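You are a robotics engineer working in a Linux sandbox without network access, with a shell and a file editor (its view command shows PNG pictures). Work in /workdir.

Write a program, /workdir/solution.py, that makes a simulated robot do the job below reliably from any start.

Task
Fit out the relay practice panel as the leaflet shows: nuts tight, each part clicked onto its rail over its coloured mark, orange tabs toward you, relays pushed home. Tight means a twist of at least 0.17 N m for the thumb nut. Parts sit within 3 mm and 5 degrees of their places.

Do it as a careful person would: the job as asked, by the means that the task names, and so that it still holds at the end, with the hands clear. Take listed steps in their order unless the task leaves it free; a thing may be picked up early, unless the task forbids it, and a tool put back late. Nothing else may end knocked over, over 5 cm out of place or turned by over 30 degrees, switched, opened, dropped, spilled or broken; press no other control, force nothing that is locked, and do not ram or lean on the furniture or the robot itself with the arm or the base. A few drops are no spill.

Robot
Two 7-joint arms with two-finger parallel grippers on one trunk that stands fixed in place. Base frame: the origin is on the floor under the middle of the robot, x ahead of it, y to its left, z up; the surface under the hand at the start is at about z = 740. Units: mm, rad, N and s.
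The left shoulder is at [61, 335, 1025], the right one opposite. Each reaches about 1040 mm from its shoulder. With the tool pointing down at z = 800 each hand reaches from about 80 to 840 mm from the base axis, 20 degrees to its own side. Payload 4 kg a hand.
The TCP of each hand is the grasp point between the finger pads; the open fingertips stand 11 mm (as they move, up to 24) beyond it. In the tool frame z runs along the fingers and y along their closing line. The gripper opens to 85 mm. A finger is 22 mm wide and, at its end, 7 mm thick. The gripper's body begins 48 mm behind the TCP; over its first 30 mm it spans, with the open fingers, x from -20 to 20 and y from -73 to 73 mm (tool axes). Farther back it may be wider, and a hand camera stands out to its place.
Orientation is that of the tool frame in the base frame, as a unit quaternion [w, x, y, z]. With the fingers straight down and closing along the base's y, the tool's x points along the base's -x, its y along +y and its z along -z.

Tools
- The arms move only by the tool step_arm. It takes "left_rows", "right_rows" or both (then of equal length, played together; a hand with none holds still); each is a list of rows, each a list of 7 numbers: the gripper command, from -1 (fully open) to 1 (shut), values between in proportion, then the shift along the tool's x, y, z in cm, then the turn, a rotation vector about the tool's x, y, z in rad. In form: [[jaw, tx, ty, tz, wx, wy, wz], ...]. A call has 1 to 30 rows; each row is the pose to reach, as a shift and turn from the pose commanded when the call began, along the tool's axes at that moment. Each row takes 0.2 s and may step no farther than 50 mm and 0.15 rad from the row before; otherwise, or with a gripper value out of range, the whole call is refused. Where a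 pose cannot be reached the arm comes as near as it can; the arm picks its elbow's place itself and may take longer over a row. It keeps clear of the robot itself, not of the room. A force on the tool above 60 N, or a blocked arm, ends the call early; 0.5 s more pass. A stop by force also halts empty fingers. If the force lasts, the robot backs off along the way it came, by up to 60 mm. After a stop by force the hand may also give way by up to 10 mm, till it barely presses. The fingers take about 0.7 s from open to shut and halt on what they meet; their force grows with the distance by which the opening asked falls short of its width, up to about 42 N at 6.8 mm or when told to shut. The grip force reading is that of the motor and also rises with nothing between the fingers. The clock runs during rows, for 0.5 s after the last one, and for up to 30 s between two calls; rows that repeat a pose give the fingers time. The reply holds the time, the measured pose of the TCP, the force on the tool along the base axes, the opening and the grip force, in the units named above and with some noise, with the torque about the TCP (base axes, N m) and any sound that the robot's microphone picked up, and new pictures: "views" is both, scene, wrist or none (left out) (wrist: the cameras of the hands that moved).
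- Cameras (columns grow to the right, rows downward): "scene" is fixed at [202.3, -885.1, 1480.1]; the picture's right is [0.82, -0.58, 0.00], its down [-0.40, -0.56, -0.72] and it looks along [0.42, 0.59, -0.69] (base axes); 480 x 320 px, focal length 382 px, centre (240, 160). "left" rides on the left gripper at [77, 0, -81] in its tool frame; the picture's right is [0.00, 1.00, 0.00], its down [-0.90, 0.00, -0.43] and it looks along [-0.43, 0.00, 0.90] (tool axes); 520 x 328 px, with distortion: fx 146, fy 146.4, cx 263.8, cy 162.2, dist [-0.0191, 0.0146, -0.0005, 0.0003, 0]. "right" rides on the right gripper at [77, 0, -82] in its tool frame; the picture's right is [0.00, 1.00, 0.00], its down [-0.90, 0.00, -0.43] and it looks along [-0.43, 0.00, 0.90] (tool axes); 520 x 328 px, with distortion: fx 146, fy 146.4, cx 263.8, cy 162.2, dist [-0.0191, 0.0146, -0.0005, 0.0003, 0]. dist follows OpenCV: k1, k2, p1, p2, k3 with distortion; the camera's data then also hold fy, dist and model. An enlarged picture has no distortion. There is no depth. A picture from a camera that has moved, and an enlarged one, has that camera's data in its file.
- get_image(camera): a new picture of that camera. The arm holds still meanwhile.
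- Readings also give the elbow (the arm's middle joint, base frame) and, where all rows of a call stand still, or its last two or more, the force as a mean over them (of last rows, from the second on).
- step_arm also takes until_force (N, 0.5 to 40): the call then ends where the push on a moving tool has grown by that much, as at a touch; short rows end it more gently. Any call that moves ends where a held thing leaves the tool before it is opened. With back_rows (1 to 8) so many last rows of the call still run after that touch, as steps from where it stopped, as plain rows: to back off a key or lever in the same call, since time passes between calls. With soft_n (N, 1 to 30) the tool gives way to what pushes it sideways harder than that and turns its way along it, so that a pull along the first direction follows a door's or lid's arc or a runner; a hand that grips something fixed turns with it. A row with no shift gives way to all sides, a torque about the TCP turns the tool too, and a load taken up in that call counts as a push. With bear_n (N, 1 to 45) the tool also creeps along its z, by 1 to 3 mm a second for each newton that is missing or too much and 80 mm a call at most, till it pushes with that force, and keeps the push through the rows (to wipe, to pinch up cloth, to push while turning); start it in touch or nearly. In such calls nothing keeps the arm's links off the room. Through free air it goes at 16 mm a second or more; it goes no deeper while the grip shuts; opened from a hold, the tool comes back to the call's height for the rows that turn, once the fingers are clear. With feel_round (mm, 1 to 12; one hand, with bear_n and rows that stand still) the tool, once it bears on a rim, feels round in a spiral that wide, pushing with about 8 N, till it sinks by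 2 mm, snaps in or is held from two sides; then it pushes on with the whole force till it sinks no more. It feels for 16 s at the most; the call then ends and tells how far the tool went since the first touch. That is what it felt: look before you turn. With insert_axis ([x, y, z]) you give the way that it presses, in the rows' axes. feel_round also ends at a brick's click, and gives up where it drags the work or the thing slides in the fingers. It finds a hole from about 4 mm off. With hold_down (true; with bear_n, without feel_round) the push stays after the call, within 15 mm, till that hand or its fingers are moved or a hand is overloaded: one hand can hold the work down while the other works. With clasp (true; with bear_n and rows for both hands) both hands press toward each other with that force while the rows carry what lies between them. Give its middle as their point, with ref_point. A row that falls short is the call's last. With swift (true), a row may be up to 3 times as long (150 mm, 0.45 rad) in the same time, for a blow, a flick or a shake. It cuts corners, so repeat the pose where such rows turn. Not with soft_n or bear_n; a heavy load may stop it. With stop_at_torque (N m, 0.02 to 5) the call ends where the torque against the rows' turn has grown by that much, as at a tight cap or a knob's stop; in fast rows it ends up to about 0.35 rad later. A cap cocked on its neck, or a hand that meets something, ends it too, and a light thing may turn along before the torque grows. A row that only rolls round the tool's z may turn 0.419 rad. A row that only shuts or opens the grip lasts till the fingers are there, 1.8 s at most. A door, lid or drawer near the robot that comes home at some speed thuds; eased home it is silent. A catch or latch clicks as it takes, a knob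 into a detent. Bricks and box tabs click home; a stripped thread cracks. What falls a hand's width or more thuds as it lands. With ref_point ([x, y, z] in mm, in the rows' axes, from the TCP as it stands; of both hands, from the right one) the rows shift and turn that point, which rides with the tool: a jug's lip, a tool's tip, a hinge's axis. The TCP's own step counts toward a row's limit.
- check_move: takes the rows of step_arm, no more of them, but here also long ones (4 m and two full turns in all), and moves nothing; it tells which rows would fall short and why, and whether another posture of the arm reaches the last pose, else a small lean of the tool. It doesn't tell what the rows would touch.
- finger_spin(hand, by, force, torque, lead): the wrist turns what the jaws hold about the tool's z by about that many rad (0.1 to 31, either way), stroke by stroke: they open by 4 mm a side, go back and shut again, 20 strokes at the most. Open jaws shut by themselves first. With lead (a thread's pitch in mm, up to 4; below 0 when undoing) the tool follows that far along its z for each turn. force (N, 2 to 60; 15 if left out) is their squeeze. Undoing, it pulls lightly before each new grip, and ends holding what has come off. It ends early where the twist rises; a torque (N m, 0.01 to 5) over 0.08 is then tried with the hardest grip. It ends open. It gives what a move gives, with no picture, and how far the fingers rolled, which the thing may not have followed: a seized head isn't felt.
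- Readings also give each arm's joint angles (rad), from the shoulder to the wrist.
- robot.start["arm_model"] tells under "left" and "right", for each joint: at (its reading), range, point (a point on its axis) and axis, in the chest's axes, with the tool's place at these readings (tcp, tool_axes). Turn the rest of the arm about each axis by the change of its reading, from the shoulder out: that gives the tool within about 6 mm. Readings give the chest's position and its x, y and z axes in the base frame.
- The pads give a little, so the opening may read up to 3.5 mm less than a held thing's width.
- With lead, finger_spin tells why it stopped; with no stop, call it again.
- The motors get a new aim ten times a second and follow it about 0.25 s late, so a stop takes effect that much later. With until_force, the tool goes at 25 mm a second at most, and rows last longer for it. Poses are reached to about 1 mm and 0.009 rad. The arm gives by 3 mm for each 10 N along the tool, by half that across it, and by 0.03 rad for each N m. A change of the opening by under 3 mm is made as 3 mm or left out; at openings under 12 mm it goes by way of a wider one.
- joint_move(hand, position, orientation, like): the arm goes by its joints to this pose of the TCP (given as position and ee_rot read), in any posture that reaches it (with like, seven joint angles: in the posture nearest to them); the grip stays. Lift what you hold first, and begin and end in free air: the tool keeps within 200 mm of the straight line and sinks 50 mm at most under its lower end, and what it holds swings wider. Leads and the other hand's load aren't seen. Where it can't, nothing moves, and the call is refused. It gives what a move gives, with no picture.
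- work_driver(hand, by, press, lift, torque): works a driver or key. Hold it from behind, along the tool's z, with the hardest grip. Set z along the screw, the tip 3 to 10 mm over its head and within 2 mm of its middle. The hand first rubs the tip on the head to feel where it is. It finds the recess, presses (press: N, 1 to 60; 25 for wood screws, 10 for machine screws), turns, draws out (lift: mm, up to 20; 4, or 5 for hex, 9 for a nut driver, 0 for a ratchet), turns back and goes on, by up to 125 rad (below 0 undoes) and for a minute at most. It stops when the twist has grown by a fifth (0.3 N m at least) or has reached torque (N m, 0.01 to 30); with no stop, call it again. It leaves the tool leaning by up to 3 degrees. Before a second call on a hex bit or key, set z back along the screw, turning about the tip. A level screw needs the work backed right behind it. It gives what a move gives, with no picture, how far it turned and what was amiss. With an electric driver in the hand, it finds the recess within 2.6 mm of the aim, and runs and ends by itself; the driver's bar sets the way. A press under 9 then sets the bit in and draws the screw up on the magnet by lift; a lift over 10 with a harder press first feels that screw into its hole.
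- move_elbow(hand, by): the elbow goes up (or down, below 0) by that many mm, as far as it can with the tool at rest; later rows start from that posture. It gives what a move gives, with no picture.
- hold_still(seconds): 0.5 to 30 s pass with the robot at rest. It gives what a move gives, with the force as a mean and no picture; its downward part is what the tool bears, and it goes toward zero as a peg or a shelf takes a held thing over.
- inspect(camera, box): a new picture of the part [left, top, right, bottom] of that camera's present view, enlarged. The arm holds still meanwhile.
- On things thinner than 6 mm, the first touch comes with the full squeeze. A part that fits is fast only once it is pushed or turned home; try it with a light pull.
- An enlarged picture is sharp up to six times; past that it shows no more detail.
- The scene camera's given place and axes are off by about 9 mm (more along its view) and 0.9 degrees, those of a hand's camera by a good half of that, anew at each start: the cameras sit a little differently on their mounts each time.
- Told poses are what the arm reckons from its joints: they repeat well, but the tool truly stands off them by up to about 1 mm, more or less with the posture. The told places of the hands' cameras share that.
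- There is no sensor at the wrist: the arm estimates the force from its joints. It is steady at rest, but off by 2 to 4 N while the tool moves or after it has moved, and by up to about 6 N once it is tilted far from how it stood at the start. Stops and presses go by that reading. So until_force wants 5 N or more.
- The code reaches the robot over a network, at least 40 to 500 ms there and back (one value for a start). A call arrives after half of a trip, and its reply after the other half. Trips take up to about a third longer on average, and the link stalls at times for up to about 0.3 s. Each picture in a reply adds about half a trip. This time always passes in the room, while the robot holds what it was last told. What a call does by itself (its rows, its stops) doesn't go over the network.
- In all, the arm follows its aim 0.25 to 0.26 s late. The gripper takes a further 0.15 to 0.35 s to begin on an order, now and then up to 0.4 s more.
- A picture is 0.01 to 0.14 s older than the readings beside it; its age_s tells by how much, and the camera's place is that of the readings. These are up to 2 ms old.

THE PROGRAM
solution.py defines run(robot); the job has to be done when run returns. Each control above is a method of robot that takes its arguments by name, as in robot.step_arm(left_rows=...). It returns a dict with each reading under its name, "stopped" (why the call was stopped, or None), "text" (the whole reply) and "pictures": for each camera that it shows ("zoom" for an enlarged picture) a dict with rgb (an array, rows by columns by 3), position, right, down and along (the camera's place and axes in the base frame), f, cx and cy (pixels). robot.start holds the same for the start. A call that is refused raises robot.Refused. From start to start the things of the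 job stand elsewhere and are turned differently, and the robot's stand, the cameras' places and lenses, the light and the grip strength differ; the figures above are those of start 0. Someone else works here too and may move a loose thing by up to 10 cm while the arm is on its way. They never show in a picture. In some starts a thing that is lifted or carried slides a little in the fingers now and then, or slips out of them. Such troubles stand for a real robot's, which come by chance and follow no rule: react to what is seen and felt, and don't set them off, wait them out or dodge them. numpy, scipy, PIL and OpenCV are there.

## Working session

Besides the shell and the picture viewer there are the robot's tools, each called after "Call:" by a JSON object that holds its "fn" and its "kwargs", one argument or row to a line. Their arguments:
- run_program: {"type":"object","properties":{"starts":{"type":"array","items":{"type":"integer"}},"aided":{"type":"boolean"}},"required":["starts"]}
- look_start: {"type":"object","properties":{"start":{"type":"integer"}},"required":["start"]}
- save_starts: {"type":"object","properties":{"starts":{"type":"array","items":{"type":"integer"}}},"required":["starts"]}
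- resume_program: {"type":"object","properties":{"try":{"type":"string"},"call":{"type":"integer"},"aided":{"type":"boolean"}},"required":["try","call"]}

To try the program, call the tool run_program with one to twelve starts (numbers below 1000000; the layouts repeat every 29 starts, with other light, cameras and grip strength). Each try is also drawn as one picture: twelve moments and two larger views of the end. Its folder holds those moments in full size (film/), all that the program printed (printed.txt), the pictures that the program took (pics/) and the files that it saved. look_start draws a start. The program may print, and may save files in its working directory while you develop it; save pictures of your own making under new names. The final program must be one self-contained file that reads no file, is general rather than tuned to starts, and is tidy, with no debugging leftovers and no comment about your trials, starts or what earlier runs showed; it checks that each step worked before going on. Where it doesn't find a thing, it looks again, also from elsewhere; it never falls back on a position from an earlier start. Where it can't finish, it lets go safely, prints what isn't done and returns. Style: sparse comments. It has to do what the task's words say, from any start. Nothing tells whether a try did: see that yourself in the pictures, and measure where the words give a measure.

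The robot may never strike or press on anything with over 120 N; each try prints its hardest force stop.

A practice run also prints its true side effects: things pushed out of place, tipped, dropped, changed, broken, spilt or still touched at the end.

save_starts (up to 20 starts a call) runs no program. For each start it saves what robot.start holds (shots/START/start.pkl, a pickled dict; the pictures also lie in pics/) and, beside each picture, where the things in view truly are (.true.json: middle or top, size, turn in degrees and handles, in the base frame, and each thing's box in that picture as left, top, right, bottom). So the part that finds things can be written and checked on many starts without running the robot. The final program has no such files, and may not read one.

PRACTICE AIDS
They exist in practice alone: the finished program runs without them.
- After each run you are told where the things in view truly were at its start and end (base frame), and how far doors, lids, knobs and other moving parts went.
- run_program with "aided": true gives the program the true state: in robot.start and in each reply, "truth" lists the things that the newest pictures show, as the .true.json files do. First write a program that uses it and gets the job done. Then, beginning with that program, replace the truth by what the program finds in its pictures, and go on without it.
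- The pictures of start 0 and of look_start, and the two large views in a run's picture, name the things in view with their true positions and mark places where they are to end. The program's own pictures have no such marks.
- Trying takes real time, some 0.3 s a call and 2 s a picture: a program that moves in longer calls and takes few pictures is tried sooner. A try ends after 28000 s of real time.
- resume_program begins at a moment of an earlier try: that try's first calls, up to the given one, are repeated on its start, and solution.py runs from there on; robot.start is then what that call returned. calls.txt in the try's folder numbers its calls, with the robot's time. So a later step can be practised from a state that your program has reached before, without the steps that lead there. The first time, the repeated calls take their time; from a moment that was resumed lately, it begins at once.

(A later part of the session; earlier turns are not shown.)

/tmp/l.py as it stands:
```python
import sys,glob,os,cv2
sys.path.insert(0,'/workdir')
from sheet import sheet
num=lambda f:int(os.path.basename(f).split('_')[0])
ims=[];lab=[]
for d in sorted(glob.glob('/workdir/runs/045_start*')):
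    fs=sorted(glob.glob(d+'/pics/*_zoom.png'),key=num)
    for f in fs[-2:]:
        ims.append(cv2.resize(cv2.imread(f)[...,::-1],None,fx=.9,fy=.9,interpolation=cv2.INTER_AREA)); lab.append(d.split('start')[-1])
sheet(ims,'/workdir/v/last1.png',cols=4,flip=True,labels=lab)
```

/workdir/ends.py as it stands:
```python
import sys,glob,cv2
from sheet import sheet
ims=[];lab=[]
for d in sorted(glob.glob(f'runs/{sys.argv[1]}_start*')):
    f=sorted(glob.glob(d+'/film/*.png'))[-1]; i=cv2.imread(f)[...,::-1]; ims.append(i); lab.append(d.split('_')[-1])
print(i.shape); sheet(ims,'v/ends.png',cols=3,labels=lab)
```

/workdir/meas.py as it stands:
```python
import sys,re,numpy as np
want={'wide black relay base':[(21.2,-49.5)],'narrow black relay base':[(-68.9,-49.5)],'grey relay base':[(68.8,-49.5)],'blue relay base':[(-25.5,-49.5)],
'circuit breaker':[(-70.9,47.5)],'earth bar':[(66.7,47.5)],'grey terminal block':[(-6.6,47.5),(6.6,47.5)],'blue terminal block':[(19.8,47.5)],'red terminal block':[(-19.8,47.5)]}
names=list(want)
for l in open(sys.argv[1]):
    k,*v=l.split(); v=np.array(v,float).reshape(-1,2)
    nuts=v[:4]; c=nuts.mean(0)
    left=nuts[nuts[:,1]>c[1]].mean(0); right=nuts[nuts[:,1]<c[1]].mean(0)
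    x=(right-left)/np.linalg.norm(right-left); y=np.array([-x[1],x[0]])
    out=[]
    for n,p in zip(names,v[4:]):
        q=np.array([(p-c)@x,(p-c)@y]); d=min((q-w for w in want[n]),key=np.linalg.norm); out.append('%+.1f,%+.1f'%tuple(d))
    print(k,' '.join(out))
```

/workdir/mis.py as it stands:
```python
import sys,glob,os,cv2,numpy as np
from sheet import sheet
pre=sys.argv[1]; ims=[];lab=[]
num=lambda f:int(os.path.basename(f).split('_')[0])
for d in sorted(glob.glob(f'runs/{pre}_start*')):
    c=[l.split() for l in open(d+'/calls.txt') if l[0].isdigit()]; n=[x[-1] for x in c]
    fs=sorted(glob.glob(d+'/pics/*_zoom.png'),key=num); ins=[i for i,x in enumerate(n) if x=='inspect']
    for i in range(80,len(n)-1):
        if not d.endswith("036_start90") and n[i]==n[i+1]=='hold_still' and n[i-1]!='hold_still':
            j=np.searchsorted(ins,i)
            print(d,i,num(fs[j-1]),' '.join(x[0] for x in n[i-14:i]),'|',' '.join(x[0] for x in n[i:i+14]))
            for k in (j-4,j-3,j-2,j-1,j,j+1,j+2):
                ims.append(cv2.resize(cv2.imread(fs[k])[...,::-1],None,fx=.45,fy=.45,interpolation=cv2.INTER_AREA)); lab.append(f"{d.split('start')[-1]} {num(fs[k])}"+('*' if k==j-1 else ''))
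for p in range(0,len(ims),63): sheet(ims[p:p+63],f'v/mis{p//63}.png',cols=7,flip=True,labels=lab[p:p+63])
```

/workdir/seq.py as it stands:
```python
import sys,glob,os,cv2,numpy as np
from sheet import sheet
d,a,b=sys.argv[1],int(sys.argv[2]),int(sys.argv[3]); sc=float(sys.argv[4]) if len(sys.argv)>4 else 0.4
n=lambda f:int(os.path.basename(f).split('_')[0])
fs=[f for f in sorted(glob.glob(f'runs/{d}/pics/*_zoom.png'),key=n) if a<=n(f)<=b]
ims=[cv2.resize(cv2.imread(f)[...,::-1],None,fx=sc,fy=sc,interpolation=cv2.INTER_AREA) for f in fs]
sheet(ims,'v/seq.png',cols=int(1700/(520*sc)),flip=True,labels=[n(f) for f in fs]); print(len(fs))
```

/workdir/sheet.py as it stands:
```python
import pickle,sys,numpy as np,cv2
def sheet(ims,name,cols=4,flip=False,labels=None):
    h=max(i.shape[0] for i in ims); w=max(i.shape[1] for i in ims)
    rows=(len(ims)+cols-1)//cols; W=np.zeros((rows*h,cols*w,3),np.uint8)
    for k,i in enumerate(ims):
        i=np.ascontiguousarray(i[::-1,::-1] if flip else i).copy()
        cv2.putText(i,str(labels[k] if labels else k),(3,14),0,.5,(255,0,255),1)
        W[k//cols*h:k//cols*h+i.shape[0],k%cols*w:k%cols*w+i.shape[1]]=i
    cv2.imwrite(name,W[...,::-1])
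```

Call:
{"fn": "run_program", "kwargs": {
  "starts": [148,153,154,126,128,129,130,131,132,194]
}}

```text
start 148: the program ran to its end; ended at 2804 s after 1448 calls; force stops 0; side effects: none; picture: runs/048_start148/film.png
truly, at the start (base frame, mm): perforated plate middle [505.0, -6.0, 760.0], turned -94.0 degrees; mounting rail middle [492.0, 203.0, 760.0], turned -9.0 degrees; mounting rail middle [503.0, 272.0, 760.0], turned -9.0 degrees; thumb nut middle [334.0, 420.0, 749.0], turned -169.0 degrees; thumb nut middle [317.0, 522.0, 749.0], turned 29.0 degrees; thumb nut middle [352.0, 277.0, 749.0], turned -157.0 degrees; thumb nut middle [504.0, 432.0, 749.0], turned 41.0 degrees; wide black relay base middle [346.0, -129.0, 754.0], turned -15.0 degrees; narrow black relay base middle [568.0, -202.0, 751.0], turned 108.0 degrees; grey relay base middle [388.0, -468.0, 754.0], turned 149.0 degrees; blue relay base middle [420.0, -224.0, 751.0], turned -176.0 degrees; circuit breaker middle [534.0, 350.0, 778.0], turned -88.0 degrees; earth bar middle [598.0, 410.0, 748.0], turned -92.0 degrees; grey terminal block middle [635.0, -186.0, 746.0], turned -29.0 degrees; blue terminal block middle [552.0, -475.0, 746.0], turned 11.0 degrees; red terminal block middle [395.0, -331.0, 746.0], turned -14.0 degrees
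truly, at the end (base frame, mm): perforated plate middle [502.0, -4.0, 760.0], turned -92.0 degrees; mounting rail middle [549.0, -6.0, 767.0], turned -92.0 degrees; mounting rail middle [455.0, -3.0, 767.0], turned 87.0 degrees; thumb nut middle [460.0, 106.0, 773.0], turned -59.0 degrees; thumb nut middle [450.0, -110.0, 773.0], turned -55.0 degrees; thumb nut middle [544.0, -114.0, 773.0], turned -178.0 degrees; thumb nut middle [554.0, 102.0, 773.0], turned -60.0 degrees; wide black relay base middle [451.0, -23.0, 777.0], turned -93.0 degrees; narrow black relay base middle [455.0, 66.0, 777.0], turned -92.0 degrees; grey relay base middle [449.0, -70.0, 777.0], turned -92.0 degrees; blue relay base middle [453.0, 23.0, 777.0], turned -93.0 degrees; circuit breaker middle [552.0, 64.0, 801.0], turned -92.0 degrees; earth bar middle [546.0, -72.0, 782.0], turned -93.0 degrees; grey terminal block middle [549.0, -13.0, 786.0], turned 87.0 degrees; blue terminal block middle [548.0, -26.0, 786.0], turned 88.0 degrees; red terminal block middle [550.0, 13.0, 786.0], turned 87.0 degrees
The panel is fitted out.

start 153: the program ran to its end; ended at 2370 s after 1134 calls; force stops 0; side effects: none; picture: runs/048_start153/film.png
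truly, at the start (base frame, mm): perforated plate middle [447.0, -76.0, 760.0], turned -178.0 degrees; mounting rail middle [471.0, 114.0, 760.0], turned 21.0 degrees; mounting rail middle [445.0, 179.0, 760.0], turned 21.0 degrees; thumb nut middle [420.0, 375.0, 749.0], turned 78.0 degrees; thumb nut middle [468.0, 372.0, 749.0], turned 171.0 degrees; thumb nut middle [294.0, 186.0, 749.0], turned 59.0 degrees; thumb nut middle [484.0, 438.0, 749.0], turned -97.0 degrees; wide black relay base middle [339.0, -506.0, 754.0], turned 86.0 degrees; narrow black relay base middle [593.0, -478.0, 751.0], turned -4.0 degrees; grey relay base middle [352.0, -237.0, 754.0], turned -116.0 degrees; blue relay base middle [415.0, -376.0, 751.0], turned 158.0 degrees; circuit breaker middle [449.0, 276.0, 778.0], turned -91.0 degrees; earth bar middle [671.0, 203.0, 748.0], turned 113.0 degrees; grey terminal block middle [625.0, -146.0, 746.0], turned 99.0 degrees; blue terminal block middle [331.0, -348.0, 746.0], turned -51.0 degrees; red terminal block middle [661.0, -539.0, 746.0], turned -176.0 degrees
truly, at the end (base frame, mm): perforated plate middle [486.0, -74.0, 760.0], turned -92.0 degrees; mounting rail middle [440.0, -73.0, 767.0], turned 89.0 degrees; mounting rail middle [534.0, -75.0, 767.0], turned -92.0 degrees; thumb nut middle [530.0, -183.0, 773.0], turned 128.0 degrees; thumb nut middle [436.0, -181.0, 773.0], turned -46.0 degrees; thumb nut middle [537.0, 33.0, 773.0], turned 49.0 degrees; thumb nut middle [443.0, 35.0, 773.0], turned 16.0 degrees; wide black relay base middle [436.0, -94.0, 777.0], turned -91.0 degrees; narrow black relay base middle [438.0, -5.0, 777.0], turned -91.0 degrees; grey relay base middle [435.0, -140.0, 777.0], turned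 -92.0 degrees; blue relay base middle [437.0, -48.0, 777.0], turned -91.0 degrees; circuit breaker middle [535.0, -5.0, 801.0], turned -92.0 degrees; earth bar middle [532.0, -141.0, 782.0], turned 88.0 degrees; grey terminal block middle [534.0, -69.0, 786.0], turned 88.0 degrees; blue terminal block middle [533.0, -95.0, 786.0], turned 89.0 degrees; red terminal block middle [534.0, -56.0, 786.0], turned 88.0 degrees
The panel is fitted out.

start 154: the program ran to its end; ended at 2783 s after 1135 calls; force stops 0; side effects: none; picture: runs/048_start154/film.png
truly, at the start (base frame, mm): perforated plate middle [430.0, 74.0, 760.0], turned -169.0 degrees; mounting rail middle [417.0, 250.0, 760.0], turned -2.0 degrees; mounting rail middle [420.0, 320.0, 760.0], turned -2.0 degrees; thumb nut middle [590.0, 530.0, 749.0], turned -153.0 degrees; thumb nut middle [361.0, 478.0, 749.0], turned -18.0 degrees; thumb nut middle [246.0, 137.0, 749.0], turned -119.0 degrees; thumb nut middle [398.0, 409.0, 749.0], turned -50.0 degrees; wide black relay base middle [312.0, -248.0, 754.0], turned 171.0 degrees; narrow black relay base middle [349.0, -130.0, 751.0], turned 65.0 degrees; grey relay base middle [425.0, -457.0, 754.0], turned -179.0 degrees; blue relay base middle [251.0, -253.0, 751.0], turned 14.0 degrees; circuit breaker middle [483.0, 391.0, 778.0], turned -95.0 degrees; earth bar middle [583.0, 260.0, 748.0], turned 172.0 degrees; grey terminal block middle [703.0, -314.0, 746.0], turned -128.0 degrees; blue terminal block middle [257.0, -137.0, 746.0], turned 65.0 degrees; red terminal block middle [590.0, -214.0, 746.0], turned -52.0 degrees
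truly, at the end (base frame, mm): perforated plate middle [424.0, 67.0, 760.0], turned -93.0 degrees; mounting rail middle [470.0, 64.0, 767.0], turned -93.0 degrees; mounting rail middle [377.0, 70.0, 767.0], turned -93.0 degrees; thumb nut middle [477.0, 172.0, 773.0], turned 180.0 degrees; thumb nut middle [383.0, 178.0, 773.0], turned 46.0 degrees; thumb nut middle [371.0, -38.0, 773.0], turned -92.0 degrees; thumb nut middle [465.0, -43.0, 773.0], turned -145.0 degrees; wide black relay base middle [373.0, 49.0, 777.0], turned -93.0 degrees; narrow black relay base middle [378.0, 138.0, 777.0], turned -94.0 degrees; grey relay base middle [370.0, 2.0, 777.0], turned -93.0 degrees; blue relay base middle [375.0, 95.0, 777.0], turned -93.0 degrees; circuit breaker middle [475.0, 134.0, 801.0], turned -93.0 degrees; earth bar middle [467.0, -1.0, 782.0], turned -93.0 degrees; grey terminal block middle [471.0, 71.0, 786.0], turned 87.0 degrees; blue terminal block middle [470.0, 45.0, 786.0], turned 87.0 degrees; red terminal block middle [472.0, 84.0, 786.0], turned 87.0 degrees
The panel is fitted out.

start 126: the program ran to its end; ended at 2963 s after 1318 calls; force stops 0; side effects: none; picture: runs/048_start126/film.png
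truly, at the start (base frame, mm): perforated plate middle [530.0, 90.0, 760.0], turned -90.0 degrees; mounting rail middle [556.0, 271.0, 760.0], turned 4.0 degrees; mounting rail middle [551.0, 341.0, 760.0], turned 4.0 degrees; thumb nut middle [415.0, 604.0, 749.0], turned -38.0 degrees; thumb nut middle [387.0, 386.0, 749.0], turned 148.0 degrees; thumb nut middle [543.0, 582.0, 749.0], turned 142.0 degrees; thumb nut middle [606.0, 413.0, 749.0], turned 70.0 degrees; wide black relay base middle [723.0, -340.0, 754.0], turned 53.0 degrees; narrow black relay base middle [367.0, 6.0, 751.0], turned -19.0 degrees; grey relay base middle [391.0, -280.0, 754.0], turned -104.0 degrees; blue relay base middle [449.0, -181.0, 751.0], turned -72.0 degrees; circuit breaker middle [610.0, 483.0, 778.0], turned -63.0 degrees; earth bar middle [487.0, 477.0, 748.0], turned -170.0 degrees; grey terminal block middle [625.0, -163.0, 746.0], turned -158.0 degrees; blue terminal block middle [709.0, -178.0, 746.0], turned -21.0 degrees; red terminal block middle [397.0, -393.0, 746.0], turned -79.0 degrees
truly, at the end (base frame, mm): perforated plate middle [474.0, 88.0, 760.0], turned -92.0 degrees; mounting rail middle [521.0, 85.0, 767.0], turned -93.0 degrees; mounting rail middle [427.0, 90.0, 767.0], turned 88.0 degrees; thumb nut middle [526.0, 194.0, 773.0], turned 179.0 degrees; thumb nut middle [423.0, -18.0, 773.0], turned 150.0 degrees; thumb nut middle [432.0, 198.0, 773.0], turned 47.0 degrees; thumb nut middle [517.0, -22.0, 773.0], turned -12.0 degrees; wide black relay base middle [424.0, 69.0, 777.0], turned -92.0 degrees; narrow black relay base middle [427.0, 158.0, 777.0], turned -93.0 degrees; grey relay base middle [422.0, 22.0, 777.0], turned -92.0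 degrees; blue relay base middle [425.0, 115.0, 777.0], turned -92.0 degrees; circuit breaker middle [524.0, 156.0, 801.0], turned -92.0 degrees; earth bar middle [519.0, 20.0, 782.0], turned 88.0 degrees; grey terminal block middle [522.0, 92.0, 786.0], turned 88.0 degrees; blue terminal block middle [520.0, 66.0, 786.0], turned 87.0 degrees; red terminal block middle [522.0, 105.0, 786.0], turned 88.0 degrees
The panel is fitted out.

start 128: the program ran to its end; ended at 2460 s after 1125 calls; force stops 0; side effects: none; picture: runs/048_start128/film.png
truly, at the start (base frame, mm): perforated plate middle [485.0, 32.0, 760.0], turned -91.0 degrees; mounting rail middle [532.0, 253.0, 760.0], turned 10.0 degrees; mounting rail middle [520.0, 322.0, 760.0], turned 10.0 degrees; thumb nut middle [427.0, 491.0, 749.0], turned -150.0 degrees; thumb nut middle [388.0, 400.0, 749.0], turned 1.0 degrees; thumb nut middle [461.0, 443.0, 749.0], turned -161.0 degrees; thumb nut middle [358.0, 200.0, 749.0], turned 96.0 degrees; wide black relay base middle [388.0, -333.0, 754.0], turned 105.0 degrees; narrow black relay base middle [424.0, -165.0, 751.0], turned -179.0 degrees; grey relay base middle [592.0, -434.0, 754.0], turned 0.0 degrees; blue relay base middle [710.0, -167.0, 751.0], turned 59.0 degrees; circuit breaker middle [556.0, 431.0, 778.0], turned -64.0 degrees; earth bar middle [313.0, 436.0, 748.0], turned -38.0 degrees; grey terminal block middle [328.0, -175.0, 746.0], turned -23.0 degrees; blue terminal block middle [633.0, -36.0, 746.0], turned 12.0 degrees; red terminal block middle [479.0, -417.0, 746.0], turned 166.0 degrees
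truly, at the end (base frame, mm): perforated plate middle [484.0, 32.0, 760.0], turned -91.0 degrees; mounting rail middle [531.0, 31.0, 767.0], turned -92.0 degrees; mounting rail middle [437.0, 33.0, 767.0], turned -92.0 degrees; thumb nut middle [534.0, 138.0, 773.0], turned -58.0 degrees; thumb nut middle [440.0, 141.0, 773.0], turned -85.0 degrees; thumb nut middle [435.0, -75.0, 773.0], turned -77.0 degrees; thumb nut middle [529.0, -77.0, 773.0], turned 140.0 degrees; wide black relay base middle [434.0, 12.0, 777.0], turned -92.0 degrees; narrow black relay base middle [436.0, 101.0, 777.0], turned -91.0 degrees; grey relay base middle [433.0, -35.0, 777.0], turned -91.0 degrees; blue relay base middle [435.0, 58.0, 777.0], turned -92.0 degrees; circuit breaker middle [533.0, 100.0, 801.0], turned -92.0 degrees; earth bar middle [530.0, -35.0, 782.0], turned -92.0 degrees; grey terminal block middle [531.0, 24.0, 786.0], turned 88.0 degrees; blue terminal block middle [531.0, 11.0, 786.0], turned 88.0 degrees; red terminal block middle [532.0, 50.0, 786.0], turned 88.0 degrees
The panel is fitted out.

start 129: the program ran to its end; ended at 2658 s after 1139 calls; force stops 0; side effects: none; picture: runs/048_start129/film.png
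truly, at the start (base frame, mm): perforated plate middle [606.0, 34.0, 760.0], turned 3.0 degrees; mounting rail middle [579.0, 245.0, 760.0], turned -3.0 degrees; mounting rail middle [583.0, 315.0, 760.0], turned -3.0 degrees; thumb nut middle [419.0, 331.0, 749.0], turned -6.0 degrees; thumb nut middle [432.0, 379.0, 749.0], turned -53.0 degrees; thumb nut middle [733.0, 215.0, 749.0], turned 177.0 degrees; thumb nut middle [441.0, 160.0, 749.0], turned -50.0 degrees; wide black relay base middle [503.0, -126.0, 754.0], turned 121.0 degrees; narrow black relay base middle [409.0, -88.0, 751.0], turned -32.0 degrees; grey relay base middle [429.0, -402.0, 754.0], turned 78.0 degrees; blue relay base middle [479.0, -210.0, 754.0], turned -88.0 degrees; circuit breaker middle [742.0, 391.0, 778.0], turned -122.0 degrees; earth bar middle [495.0, 451.0, 748.0], turned 119.0 degrees; grey terminal block middle [605.0, -431.0, 746.0], turned -17.0 degrees; blue terminal block middle [470.0, -277.0, 746.0], turned -176.0 degrees; red terminal block middle [842.0, -225.0, 746.0], turned -80.0 degrees
truly, at the end (base frame, mm): perforated plate middle [590.0, 29.0, 760.0], turned -88.0 degrees; mounting rail middle [543.0, 26.0, 767.0], turned -87.0 degrees; mounting rail middle [637.0, 32.0, 767.0], turned -88.0 degrees; thumb nut middle [641.0, -77.0, 773.0], turned -158.0 degrees; thumb nut middle [632.0, 139.0, 773.0], turned 81.0 degrees; thumb nut middle [547.0, -81.0, 773.0], turned 50.0 degrees; thumb nut middle [538.0, 135.0, 773.0], turned -172.0 degrees; wide black relay base middle [541.0, 6.0, 777.0], turned -88.0 degrees; narrow black relay base middle [537.0, 95.0, 777.0], turned -87.0 degrees; grey relay base middle [542.0, -41.0, 777.0], turned -88.0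 degrees; blue relay base middle [539.0, 52.0, 777.0], turned -88.0 degrees; circuit breaker middle [634.0, 101.0, 801.0], turned -88.0 degrees; earth bar middle [639.0, -35.0, 782.0], turned 93.0 degrees; grey terminal block middle [636.0, 38.0, 786.0], turned 93.0 degrees; blue terminal block middle [637.0, 12.0, 786.0], turned 93.0 degrees; red terminal block middle [636.0, 51.0, 786.0], turned 92.0 degrees
The panel is fitted out.

start 130: the program ran to its end; ended at 2393 s after 1176 calls; force stops 0; side effects: none; picture: runs/048_start130/film.png
truly, at the start (base frame, mm): perforated plate middle [471.0, -6.0, 760.0], turned -68.0 degrees; mounting rail middle [468.0, 212.0, 760.0], turned 0.0 degrees; mounting rail middle [468.0, 282.0, 760.0], turned 0.0 degrees; thumb nut middle [326.0, 405.0, 749.0], turned 101.0 degrees; thumb nut middle [531.0, 461.0, 749.0], turned 51.0 degrees; thumb nut middle [320.0, 204.0, 749.0], turned 174.0 degrees; thumb nut middle [377.0, 437.0, 749.0], turned -158.0 degrees; wide black relay base middle [360.0, -312.0, 754.0], turned -106.0 degrees; narrow black relay base middle [377.0, -480.0, 751.0], turned -174.0 degrees; grey relay base middle [296.0, -416.0, 754.0], turned 0.0 degrees; blue relay base middle [415.0, -219.0, 751.0], turned 13.0 degrees; circuit breaker middle [487.0, 361.0, 778.0], turned -101.0 degrees; earth bar middle [699.0, 300.0, 748.0], turned -137.0 degrees; grey terminal block middle [552.0, -340.0, 746.0], turned -173.0 degrees; blue terminal block middle [558.0, -412.0, 746.0], turned 83.0 degrees; red terminal block middle [648.0, -473.0, 746.0], turned 76.0 degrees
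truly, at the end (base frame, mm): perforated plate middle [477.0, -7.0, 760.0], turned -88.0 degrees; mounting rail middle [524.0, -5.0, 767.0], turned -87.0 degrees; mounting rail middle [429.0, -10.0, 767.0], turned 93.0 degrees; thumb nut middle [434.0, -117.0, 773.0], turned 7.0 degrees; thumb nut middle [519.0, 103.0, 773.0], turned -174.0 degrees; thumb nut middle [528.0, -113.0, 773.0], turned 21.0 degrees; thumb nut middle [425.0, 99.0, 773.0], turned 67.0 degrees; wide black relay base middle [428.0, -30.0, 777.0], turned -87.0 degrees; narrow black relay base middle [424.0, 59.0, 777.0], turned -87.0 degrees; grey relay base middle [430.0, -77.0, 777.0], turned -87.0 degrees; blue relay base middle [426.0, 16.0, 777.0], turned -87.0 degrees; circuit breaker middle [521.0, 65.0, 801.0], turned -87.0 degrees; earth bar middle [526.0, -71.0, 782.0], turned 95.0 degrees; grey terminal block middle [524.0, -11.0, 786.0], turned 92.0 degrees; blue terminal block middle [524.0, -24.0, 786.0], turned -88.0 degrees; red terminal block middle [523.0, 15.0, 786.0], turned 92.0 degrees
The panel is fitted out.

start 131: the program ran to its end; ended at 2520 s after 1179 calls; force stops 0; side effects: none; picture: runs/048_start131/film.png
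truly, at the start (base frame, mm): perforated plate middle [619.0, 74.0, 760.0], turned -178.0 degrees; mounting rail middle [592.0, 245.0, 760.0], turned 4.0 degrees; mounting rail middle [587.0, 315.0, 760.0], turned 4.0 degrees; thumb nut middle [648.0, 570.0, 749.0], turned -177.0 degrees; thumb nut middle [440.0, 210.0, 749.0], turned -63.0 degrees; thumb nut middle [443.0, 133.0, 749.0], turned 142.0 degrees; thumb nut middle [604.0, 399.0, 749.0], turned -23.0 degrees; wide black relay base middle [674.0, -274.0, 754.0], turned -89.0 degrees; narrow black relay base middle [480.0, -403.0, 751.0], turned -86.0 degrees; grey relay base middle [559.0, -451.0, 754.0], turned 7.0 degrees; blue relay base middle [445.0, -25.0, 751.0], turned 158.0 degrees; circuit breaker middle [529.0, 419.0, 778.0], turned -120.0 degrees; earth bar middle [412.0, 454.0, 748.0], turned -136.0 degrees; grey terminal block middle [717.0, -88.0, 746.0], turned 70.0 degrees; blue terminal block middle [507.0, -192.0, 746.0], turned 11.0 degrees; red terminal block middle [769.0, -218.0, 746.0], turned -106.0 degrees
truly, at the end (base frame, mm): perforated plate middle [599.0, 70.0, 760.0], turned -93.0 degrees; mounting rail middle [646.0, 67.0, 767.0], turned -93.0 degrees; mounting rail middle [552.0, 73.0, 767.0], turned -93.0 degrees; thumb nut middle [547.0, -35.0, 773.0], turned -174.0 degrees; thumb nut middle [558.0, 180.0, 773.0], turned -105.0 degrees; thumb nut middle [640.0, -41.0, 773.0], turned -177.0 degrees; thumb nut middle [652.0, 175.0, 773.0], turned 112.0 degrees; wide black relay base middle [548.0, 52.0, 777.0], turned -93.0 degrees; narrow black relay base middle [553.0, 140.0, 777.0], turned -93.0 degrees; grey relay base middle [546.0, 5.0, 777.0], turned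 -93.0 degrees; blue relay base middle [551.0, 98.0, 777.0], turned -93.0 degrees; circuit breaker middle [650.0, 137.0, 801.0], turned -93.0 degrees; earth bar middle [643.0, 1.0, 782.0], turned 87.0 degrees; grey terminal block middle [647.0, 74.0, 786.0], turned 87.0 degrees; blue terminal block middle [645.0, 48.0, 786.0], turned 87.0 degrees; red terminal block middle [647.0, 87.0, 786.0], turned 87.0 degrees
The panel is fitted out.

start 132: the program ran to its end; ended at 2311 s after 1116 calls; force stops 0; side effects: none; picture: runs/048_start132/film.png
truly, at the start (base frame, mm): perforated plate middle [580.0, 51.0, 760.0], turned -99.0 degrees; mounting rail middle [575.0, 240.0, 760.0], turned 0.0 degrees; mounting rail middle [575.0, 310.0, 760.0], turned 0.0 degrees; thumb nut middle [676.0, 543.0, 749.0], turned 43.0 degrees; thumb nut middle [609.0, 391.0, 749.0], turned 90.0 degrees; thumb nut middle [727.0, 317.0, 749.0], turned 110.0 degrees; thumb nut middle [515.0, 389.0, 749.0], turned 24.0 degrees; wide black relay base middle [450.0, -324.0, 754.0], turned 121.0 degrees; narrow black relay base middle [737.0, -276.0, 751.0], turned 121.0 degrees; grey relay base middle [539.0, -451.0, 754.0], turned -156.0 degrees; blue relay base middle [404.0, -58.0, 751.0], turned 43.0 degrees; circuit breaker middle [727.0, 388.0, 778.0], turned -109.0 degrees; earth bar middle [412.0, 187.0, 748.0], turned -93.0 degrees; grey terminal block middle [671.0, -451.0, 746.0], turned -175.0 degrees; blue terminal block middle [668.0, -364.0, 746.0], turned 35.0 degrees; red terminal block middle [466.0, -193.0, 746.0], turned -20.0 degrees
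truly, at the end (base frame, mm): perforated plate middle [574.0, 53.0, 760.0], turned -93.0 degrees; mounting rail middle [621.0, 51.0, 767.0], turned -93.0 degrees; mounting rail middle [527.0, 56.0, 767.0], turned -93.0 degrees; thumb nut middle [626.0, 159.0, 773.0], turned -15.0 degrees; thumb nut middle [532.0, 164.0, 773.0], turned -29.0 degrees; thumb nut middle [521.0, -52.0, 773.0], turned 65.0 degrees; thumb nut middle [615.0, -57.0, 773.0], turned -74.0 degrees; wide black relay base middle [523.0, 35.0, 777.0], turned -93.0 degrees; narrow black relay base middle [527.0, 124.0, 777.0], turned -93.0 degrees; grey relay base middle [520.0, -12.0, 777.0], turned -93.0 degrees; blue relay base middle [525.0, 81.0, 777.0], turned -93.0 degrees; circuit breaker middle [624.0, 121.0, 801.0], turned -93.0 degrees; earth bar middle [617.0, -15.0, 782.0], turned 87.0 degrees; grey terminal block middle [621.0, 57.0, 786.0], turned 87.0 degrees; blue terminal block middle [620.0, 31.0, 786.0], turned 87.0 degrees; red terminal block middle [622.0, 70.0, 786.0], turned 87.0 degrees
The panel is fitted out.

start 194: the program ran to its end; ended at 2685 s after 1320 calls; force stops 0; side effects: none; picture: runs/048_start194/film.png
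truly, at the start (base frame, mm): perforated plate middle [669.0, -40.0, 760.0], turned 89.0 degrees; mounting rail middle [623.0, 143.0, 760.0], turned -3.0 degrees; mounting rail middle [627.0, 213.0, 760.0], turned -3.0 degrees; thumb nut middle [502.0, 376.0, 749.0], turned 22.0 degrees; thumb nut middle [818.0, 307.0, 749.0], turned 42.0 degrees; thumb nut middle [678.0, 408.0, 749.0], turned 96.0 degrees; thumb nut middle [477.0, 279.0, 749.0], turned 83.0 degrees; wide black relay base middle [659.0, -571.0, 754.0], turned -123.0 degrees; narrow black relay base middle [495.0, 1.0, 751.0], turned -144.0 degrees; grey relay base middle [508.0, -309.0, 754.0], turned 78.0 degrees; blue relay base middle [768.0, -550.0, 751.0], turned -17.0 degrees; circuit breaker middle [717.0, 299.0, 778.0], turned -115.0 degrees; earth bar middle [582.0, 321.0, 748.0], turned 161.0 degrees; grey terminal block middle [500.0, -416.0, 746.0], turned -166.0 degrees; blue terminal block middle [737.0, -303.0, 746.0], turned -173.0 degrees; red terminal block middle [821.0, -401.0, 746.0], turned 133.0 degrees
truly, at the end (base frame, mm): perforated plate middle [659.0, -45.0, 760.0], turned -92.0 degrees; mounting rail middle [612.0, -43.0, 767.0], turned -92.0 degrees; mounting rail middle [707.0, -47.0, 767.0], turned -92.0 degrees; thumb nut middle [702.0, -154.0, 773.0], turned -115.0 degrees; thumb nut middle [616.0, 65.0, 773.0], turned -131.0 degrees; thumb nut middle [710.0, 61.0, 773.0], turned -27.0 degrees; thumb nut middle [608.0, -151.0, 773.0], turned -145.0 degrees; wide black relay base middle [608.0, -64.0, 777.0], turned -92.0 degrees; narrow black relay base middle [611.0, 25.0, 777.0], turned -92.0 degrees; grey relay base middle [607.0, -111.0, 777.0],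 turned -92.0 degrees; blue relay base middle [610.0, -18.0, 777.0], turned -92.0 degrees; circuit breaker middle [709.0, 24.0, 801.0], turned -92.0 degrees; earth bar middle [704.0, -112.0, 782.0], turned 88.0 degrees; grey terminal block middle [706.0, -40.0, 786.0], turned 88.0 degrees; blue terminal block middle [705.0, -66.0, 786.0], turned 88.0 degrees; red terminal block middle [707.0, -27.0, 786.0], turned 88.0 degrees
The panel is fitted out.
```

```bash
cd /workdir && export OMP_NUM_THREADS=1 && cat > v/e048.txt <<'EOF'
148 460 106 450 -110 544 -114 554 102 451 -23 455 66 449 -70 453 23 552 64 546 -72 549 -13 548 -26 550 13
153 530 -183 436 -181 537 33 443 35 436 -94 438 -5 435 -140 437 -48 535 -5 532 -141 534 -69 533 -95 534 -56
154 477 172 383 178 371 -38 465 -43 373 49 378 138 370 2 375 95 475 134 467 -1 471 71 470 45 472 84
126 526 194 423 -18 432 198 517 -22 424 69 427 158 422 22 425 115 524 156 519 20 522 92 520 66 522 105
128 534 138 440 141 435 -75 529 -77 434 12 436 101 433 -35 435 58 533 100 530 -35 531 24 531 11 532 50
129 641 -77 632 139 547 -81 538 135 541 6 537 95 542 -41 539 52 634 101 639 -35 636 38 637 12 636 51
130 434 -117 519 103 528 -113 425 99 428 -30 424 59 430 -77 426 16 521 65 526 -71 524 -11 524 -24 523 15
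131 547 -35 558 180 640 -41 652 175 548 52 553 140 546 5 551 98 650 137 643 1 647 74 645 48 647 87
132 626 159 532 164 521 -52 615 -57 523 35 527 124 520 -12 525 81 624 121 617 -15 621 57 620 31 622 70
194 702 -154 616 65 710 61 608 -151 608 -64 611 25 607 -111 610 -18 709 24 704 -112 706 -40 705 -66 707 -27
EOF
python3 meas.py v/e048.txt; python3 ends.py 048; python3 mis.py 048; sed -i 's/045_start/048_start/' /tmp/l.py
```

```text
148 +0.1,-0.6 +1.1,-0.7 -0.4,-0.4 +0.8,-0.7 +0.7,-0.7 -0.8,-0.4 +0.2,-0.1 +0.0,-0.5 +0.6,-0.3
153 +0.4,-0.3 +1.5,-1.2 -1.2,+0.2 +1.1,-0.8 +0.4,-1.3 -1.2,+0.1 +0.1,-0.2 -0.3,-0.3 +0.3,-0.6
154 -0.1,-0.4 +0.8,-0.4 -0.6,-0.8 +0.5,-1.0 +1.4,-0.3 -0.9,-0.8 +0.2,-0.8 -0.1,-0.3 +0.4,-0.5
126 -0.1,-0.2 +0.9,-0.9 -0.7,-0.2 +0.6,-1.1 +0.9,-0.9 -0.6,-0.2 +0.6,-0.2 +0.3,-1.1 +0.8,-0.7
128 -0.3,-0.5 +0.8,-0.6 -0.9,-0.4 +0.4,-0.6 +1.5,-0.6 -1.0,-0.5 +0.1,-0.8 -0.1,-0.5 +0.5,-0.4
129 -0.2,+0.1 +0.8,-0.2 -0.8,-0.9 +0.4,+0.0 +0.8,-0.0 -0.7,-0.7 -0.5,-0.7 -0.8,-0.7 -0.2,-0.1
130 -0.2,+0.1 +0.8,-0.2 -0.8,+0.1 +0.4,+0.0 +0.8,-0.0 -0.7,-0.7 -0.6,-0.2 -0.8,-0.7 -0.2,-0.1
131 -0.7,-0.7 +1.2,-0.4 -1.3,-0.2 -0.1,-0.2 +1.0,-0.4 -0.4,-0.1 -0.2,-0.0 -0.5,-0.7 +0.0,-0.7
132 -0.2,+0.0 +0.9,-0.5 -0.7,-0.6 +0.5,-0.3 +0.9,-0.5 -0.5,-0.6 +0.7,-0.2 +0.3,+0.1 +0.9,+0.1
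194 -0.1,-0.8 +1.0,-1.1 -0.7,-0.0 +0.6,-0.5 +0.3,-0.1 -1.2,-0.0 +0.1,-0.7 -0.3,-0.7 +0.3,-0.2
(400, 640, 3)
runs/048_start126 496 548 s s s s s s i i s i s i s i | h h s s i s i s i s i s i s
runs/048_start126 564 612 s i i s i s i s i s s s s s | h h s s s i s i s i s i s i
runs/048_start126 874 928 s i i s i s i s i s s s s s | h h s s s i s i s i s i s i
runs/048_start126 895 950 i s i s i s i s i s s s s s | h h s s s i s i s i s i s i
runs/048_start126 1144 1207 i i s s s s s s s s s s s i | h h s s s i s i h h s i s i
runs/048_start126 1152 1215 s s s s s i h h s s s i s i | h h s i s i s s i i s i i s
runs/048_start126 1202 1266 s s s s s s s s i i s i s i | h h s s i s i s i s i s i s
runs/048_start126 1222 1281 i s i s i s i s i s s s s s | h h s s s i s i s i s i s i
runs/048_start126 1277 1342 s i i s s s s s s s s s s i | h h s s s i s i s s i i s s
runs/048_start128 293 331 s s i s i s i s s s s s i s | h h s s s i s i s i s i s i
runs/048_start128 973 1027 s i i s i s i s i s s s s s | h h s s s i s i s i s i s s
runs/048_start129 297 334 s s f s s s i s i s i s s s | h h s s s i s i s i s i s i
runs/048_start130 368 408 s s i s i s i s s s s s i s | h h s s s s i s i s s i s i
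runs/048_start130 751 803 j s i s i s s s s s i s i s | h h s s s s s i s i s i s i
runs/048_start131 222 254 s s s s s s s i s i s i s i | h h s s i s i s i s i s i s
runs/048_start132 548 597 s s s s s s i i s i s i s i | h h s s i s i s i s i s i s
runs/048_start148 219 243 i s s i s s i s i s s s s s | h h s s s i s i s i s i s i
runs/048_start148 378 419 s s i s i s i s s s s s i s | h h s s s i s i s i s i s i
runs/048_start148 559 603 s i i s i s i s i s s s s s | h h s s s s i s i s i s i s
runs/048_start148 776 828 i s s s i s i s s s s s i s | h h s s s s i s i s i s i s
runs/048_start148 1075 1120 i i s s s s s s s s s s s s | h h s s i i s i i s s i i s
runs/048_start148 1152 1210 s s s s s s s s s s s i s i | h h s s s i s i s s i s i s
runs/048_start148 1229 1287 s i s s i s i s s s s s i s | h h s s s i s i s i s i s s
runs/048_start153 651 698 i s i s j s i s i s s s s s | h h s s s s i s i s i s i s
runs/048_start154 779 838 s s s s i i s s i s s i s i | h h s s s i s i s i s i s s
runs/048_start154 968 1029 i s i s i s i s s s s s i s | h h s s s i s i s i s i s s
runs/048_start194 350 390 i s i s i s i s s s s s i s | h h s s s i s i s i s i s i
runs/048_start194 1082 1139 i i s i s j s s i s i s s s | h h s s s s i s i s i s i s
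runs/048_start194 1102 1159 i s i s i s i s i s i s s s | h h s s s i s i s i s i s s
runs/048_start194 1122 1180 s i s i s i s s i s i s s s | h h s s s s i s i s i s i s
```

View /workdir/v/ends.png

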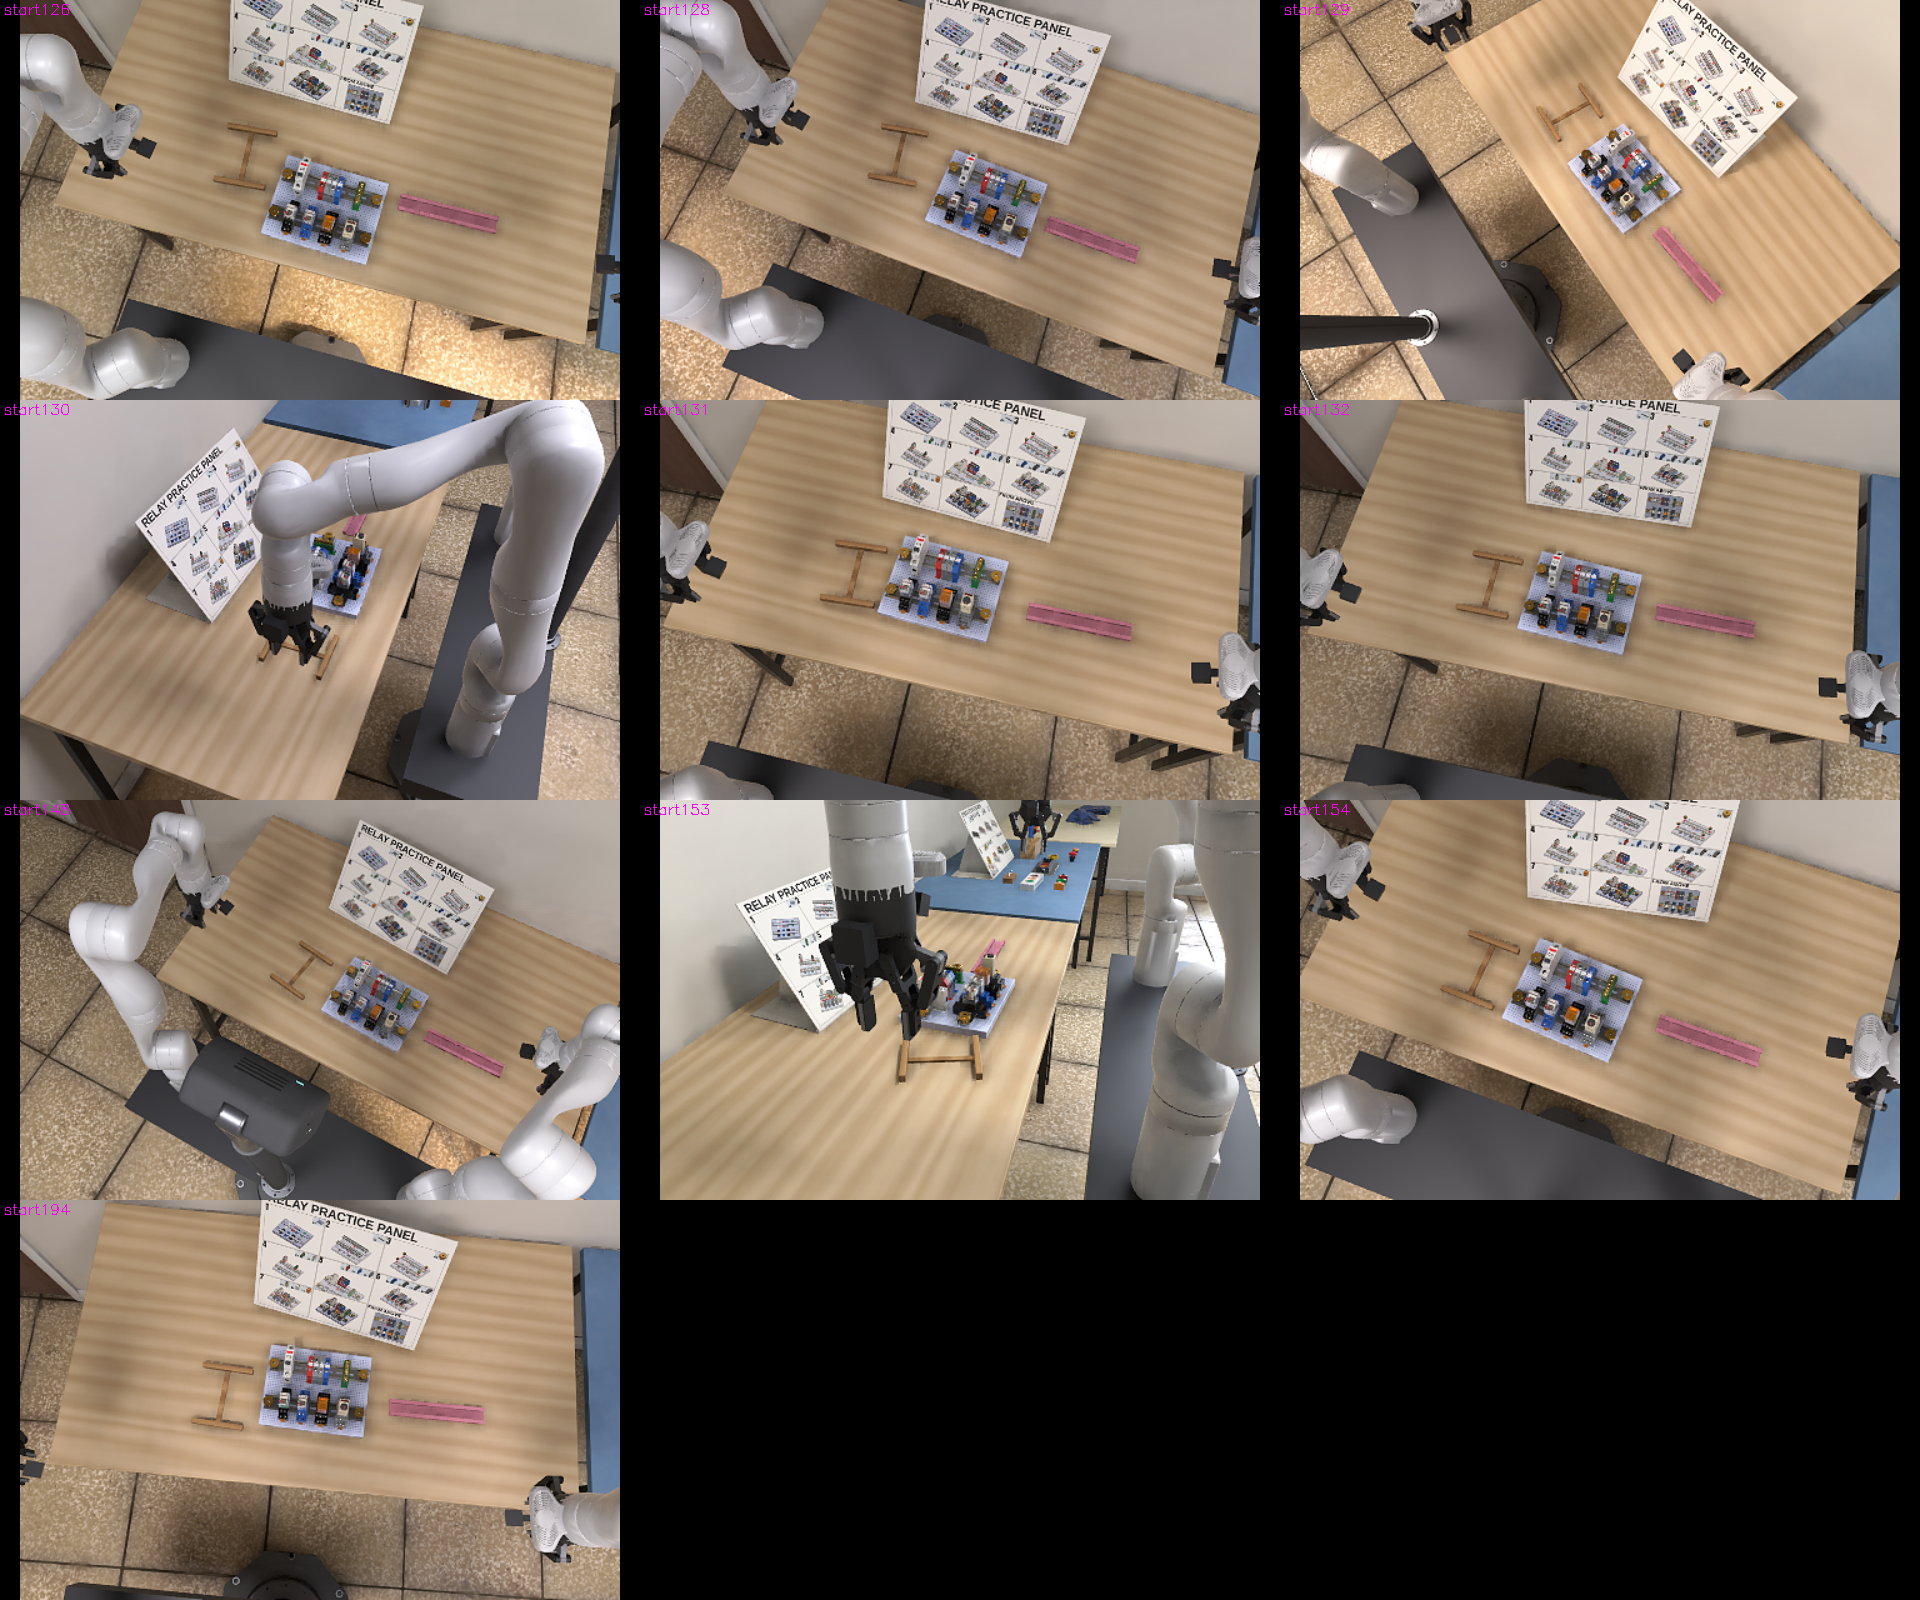

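```bash
cd /workdir && export OMP_NUM_THREADS=1 && awk '$1>=1128 && $1<=1170 || $1>=1262 {printf "%s:%s:%s ", $1,$2,substr($NF,1,1)}' runs/048_start126/calls.txt; echo; python3 seq.py 048_start126 1188 1240 0.6; cp v/seq.png v/seq1.png;  python3 seq.py 048_start126 1322 1375 0.6
```

```text
1128:2631.3:i 1129:2632.9:s 1130:2635.5:s 1131:2635.7:i 1132:2636.5:i 1133:2637.9:s 1134:2638.9:s 1135:2640.5:s 1136:2642.0:s 1137:2643.4:s 1138:2644.8:s 1139:2646.2:s 1140:2647.6:s 1141:2649.0:s 1142:2650.6:s 1143:2652.4:s 1144:2652.7:i 1145:2654.3:h 1146:2655.5:h 1147:2656.9:s 1148:2660.5:s 1149:2663.2:s 1150:2663.5:i 1151:2665.6:s 1152:2666.0:i 1153:2673.6:h 1154:2674.8:h 1155:2677.1:s 1156:2677.4:i 1157:2679.5:s 1158:2679.7:i 1159:2688.9:s 1160:2692.4:s 1161:2692.7:i 1162:2693.6:i 1163:2695.2:s 1164:2695.5:i 1165:2696.3:i 1166:2698.0:s 1167:2700.7:s 1168:2701.0:i 1169:2701.8:i 1170:2703.3:s 1262:2854.7:i 1263:2856.4:s 1264:2859.0:s 1265:2859.3:i 1266:2860.1:i 1267:2861.7:s 1268:2862.9:s 1269:2864.6:s 1270:2866.0:s 1271:2867.5:s 1272:2868.9:s 1273:2870.3:s 1274:2871.8:s 1275:2873.1:s 1276:2874.9:s 1277:2875.2:i 1278:2876.9:h 1279:2878.2:h 1280:2879.6:s 1281:2885.6:s 1282:2888.8:s 1283:2889.1:i 1284:2891.2:s 1285:2891.5:i 1286:2901.1:s 1287:2905.4:s 1288:2905.7:i 1289:2906.5:i 1290:2908.3:s 1291:2911.2:s 1292:2911.4:i 1293:2912.3:i 1294:2913.8:s 1295:2914.8:s 1296:2916.5:s 1297:2917.9:s 1298:2919.3:s 1299:2920.7:s 1300:2922.2:s 1301:2923.5:s 1302:2924.9:s 1303:2926.6:s 1304:2928.7:s 1305:2929.6:i 1306:2930.4:i 1307:2934.2:s 1308:2934.4:i 1309:2936.4:s 1310:2938.8:s 1311:2941.0:s 1312:2942.8:s 1313:2949.4:s 1314:2951.1:s 1315:2953.1:s 1316:2953.4:i 1317:2959.9:s 1318:2962.4:j 
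17
14
```

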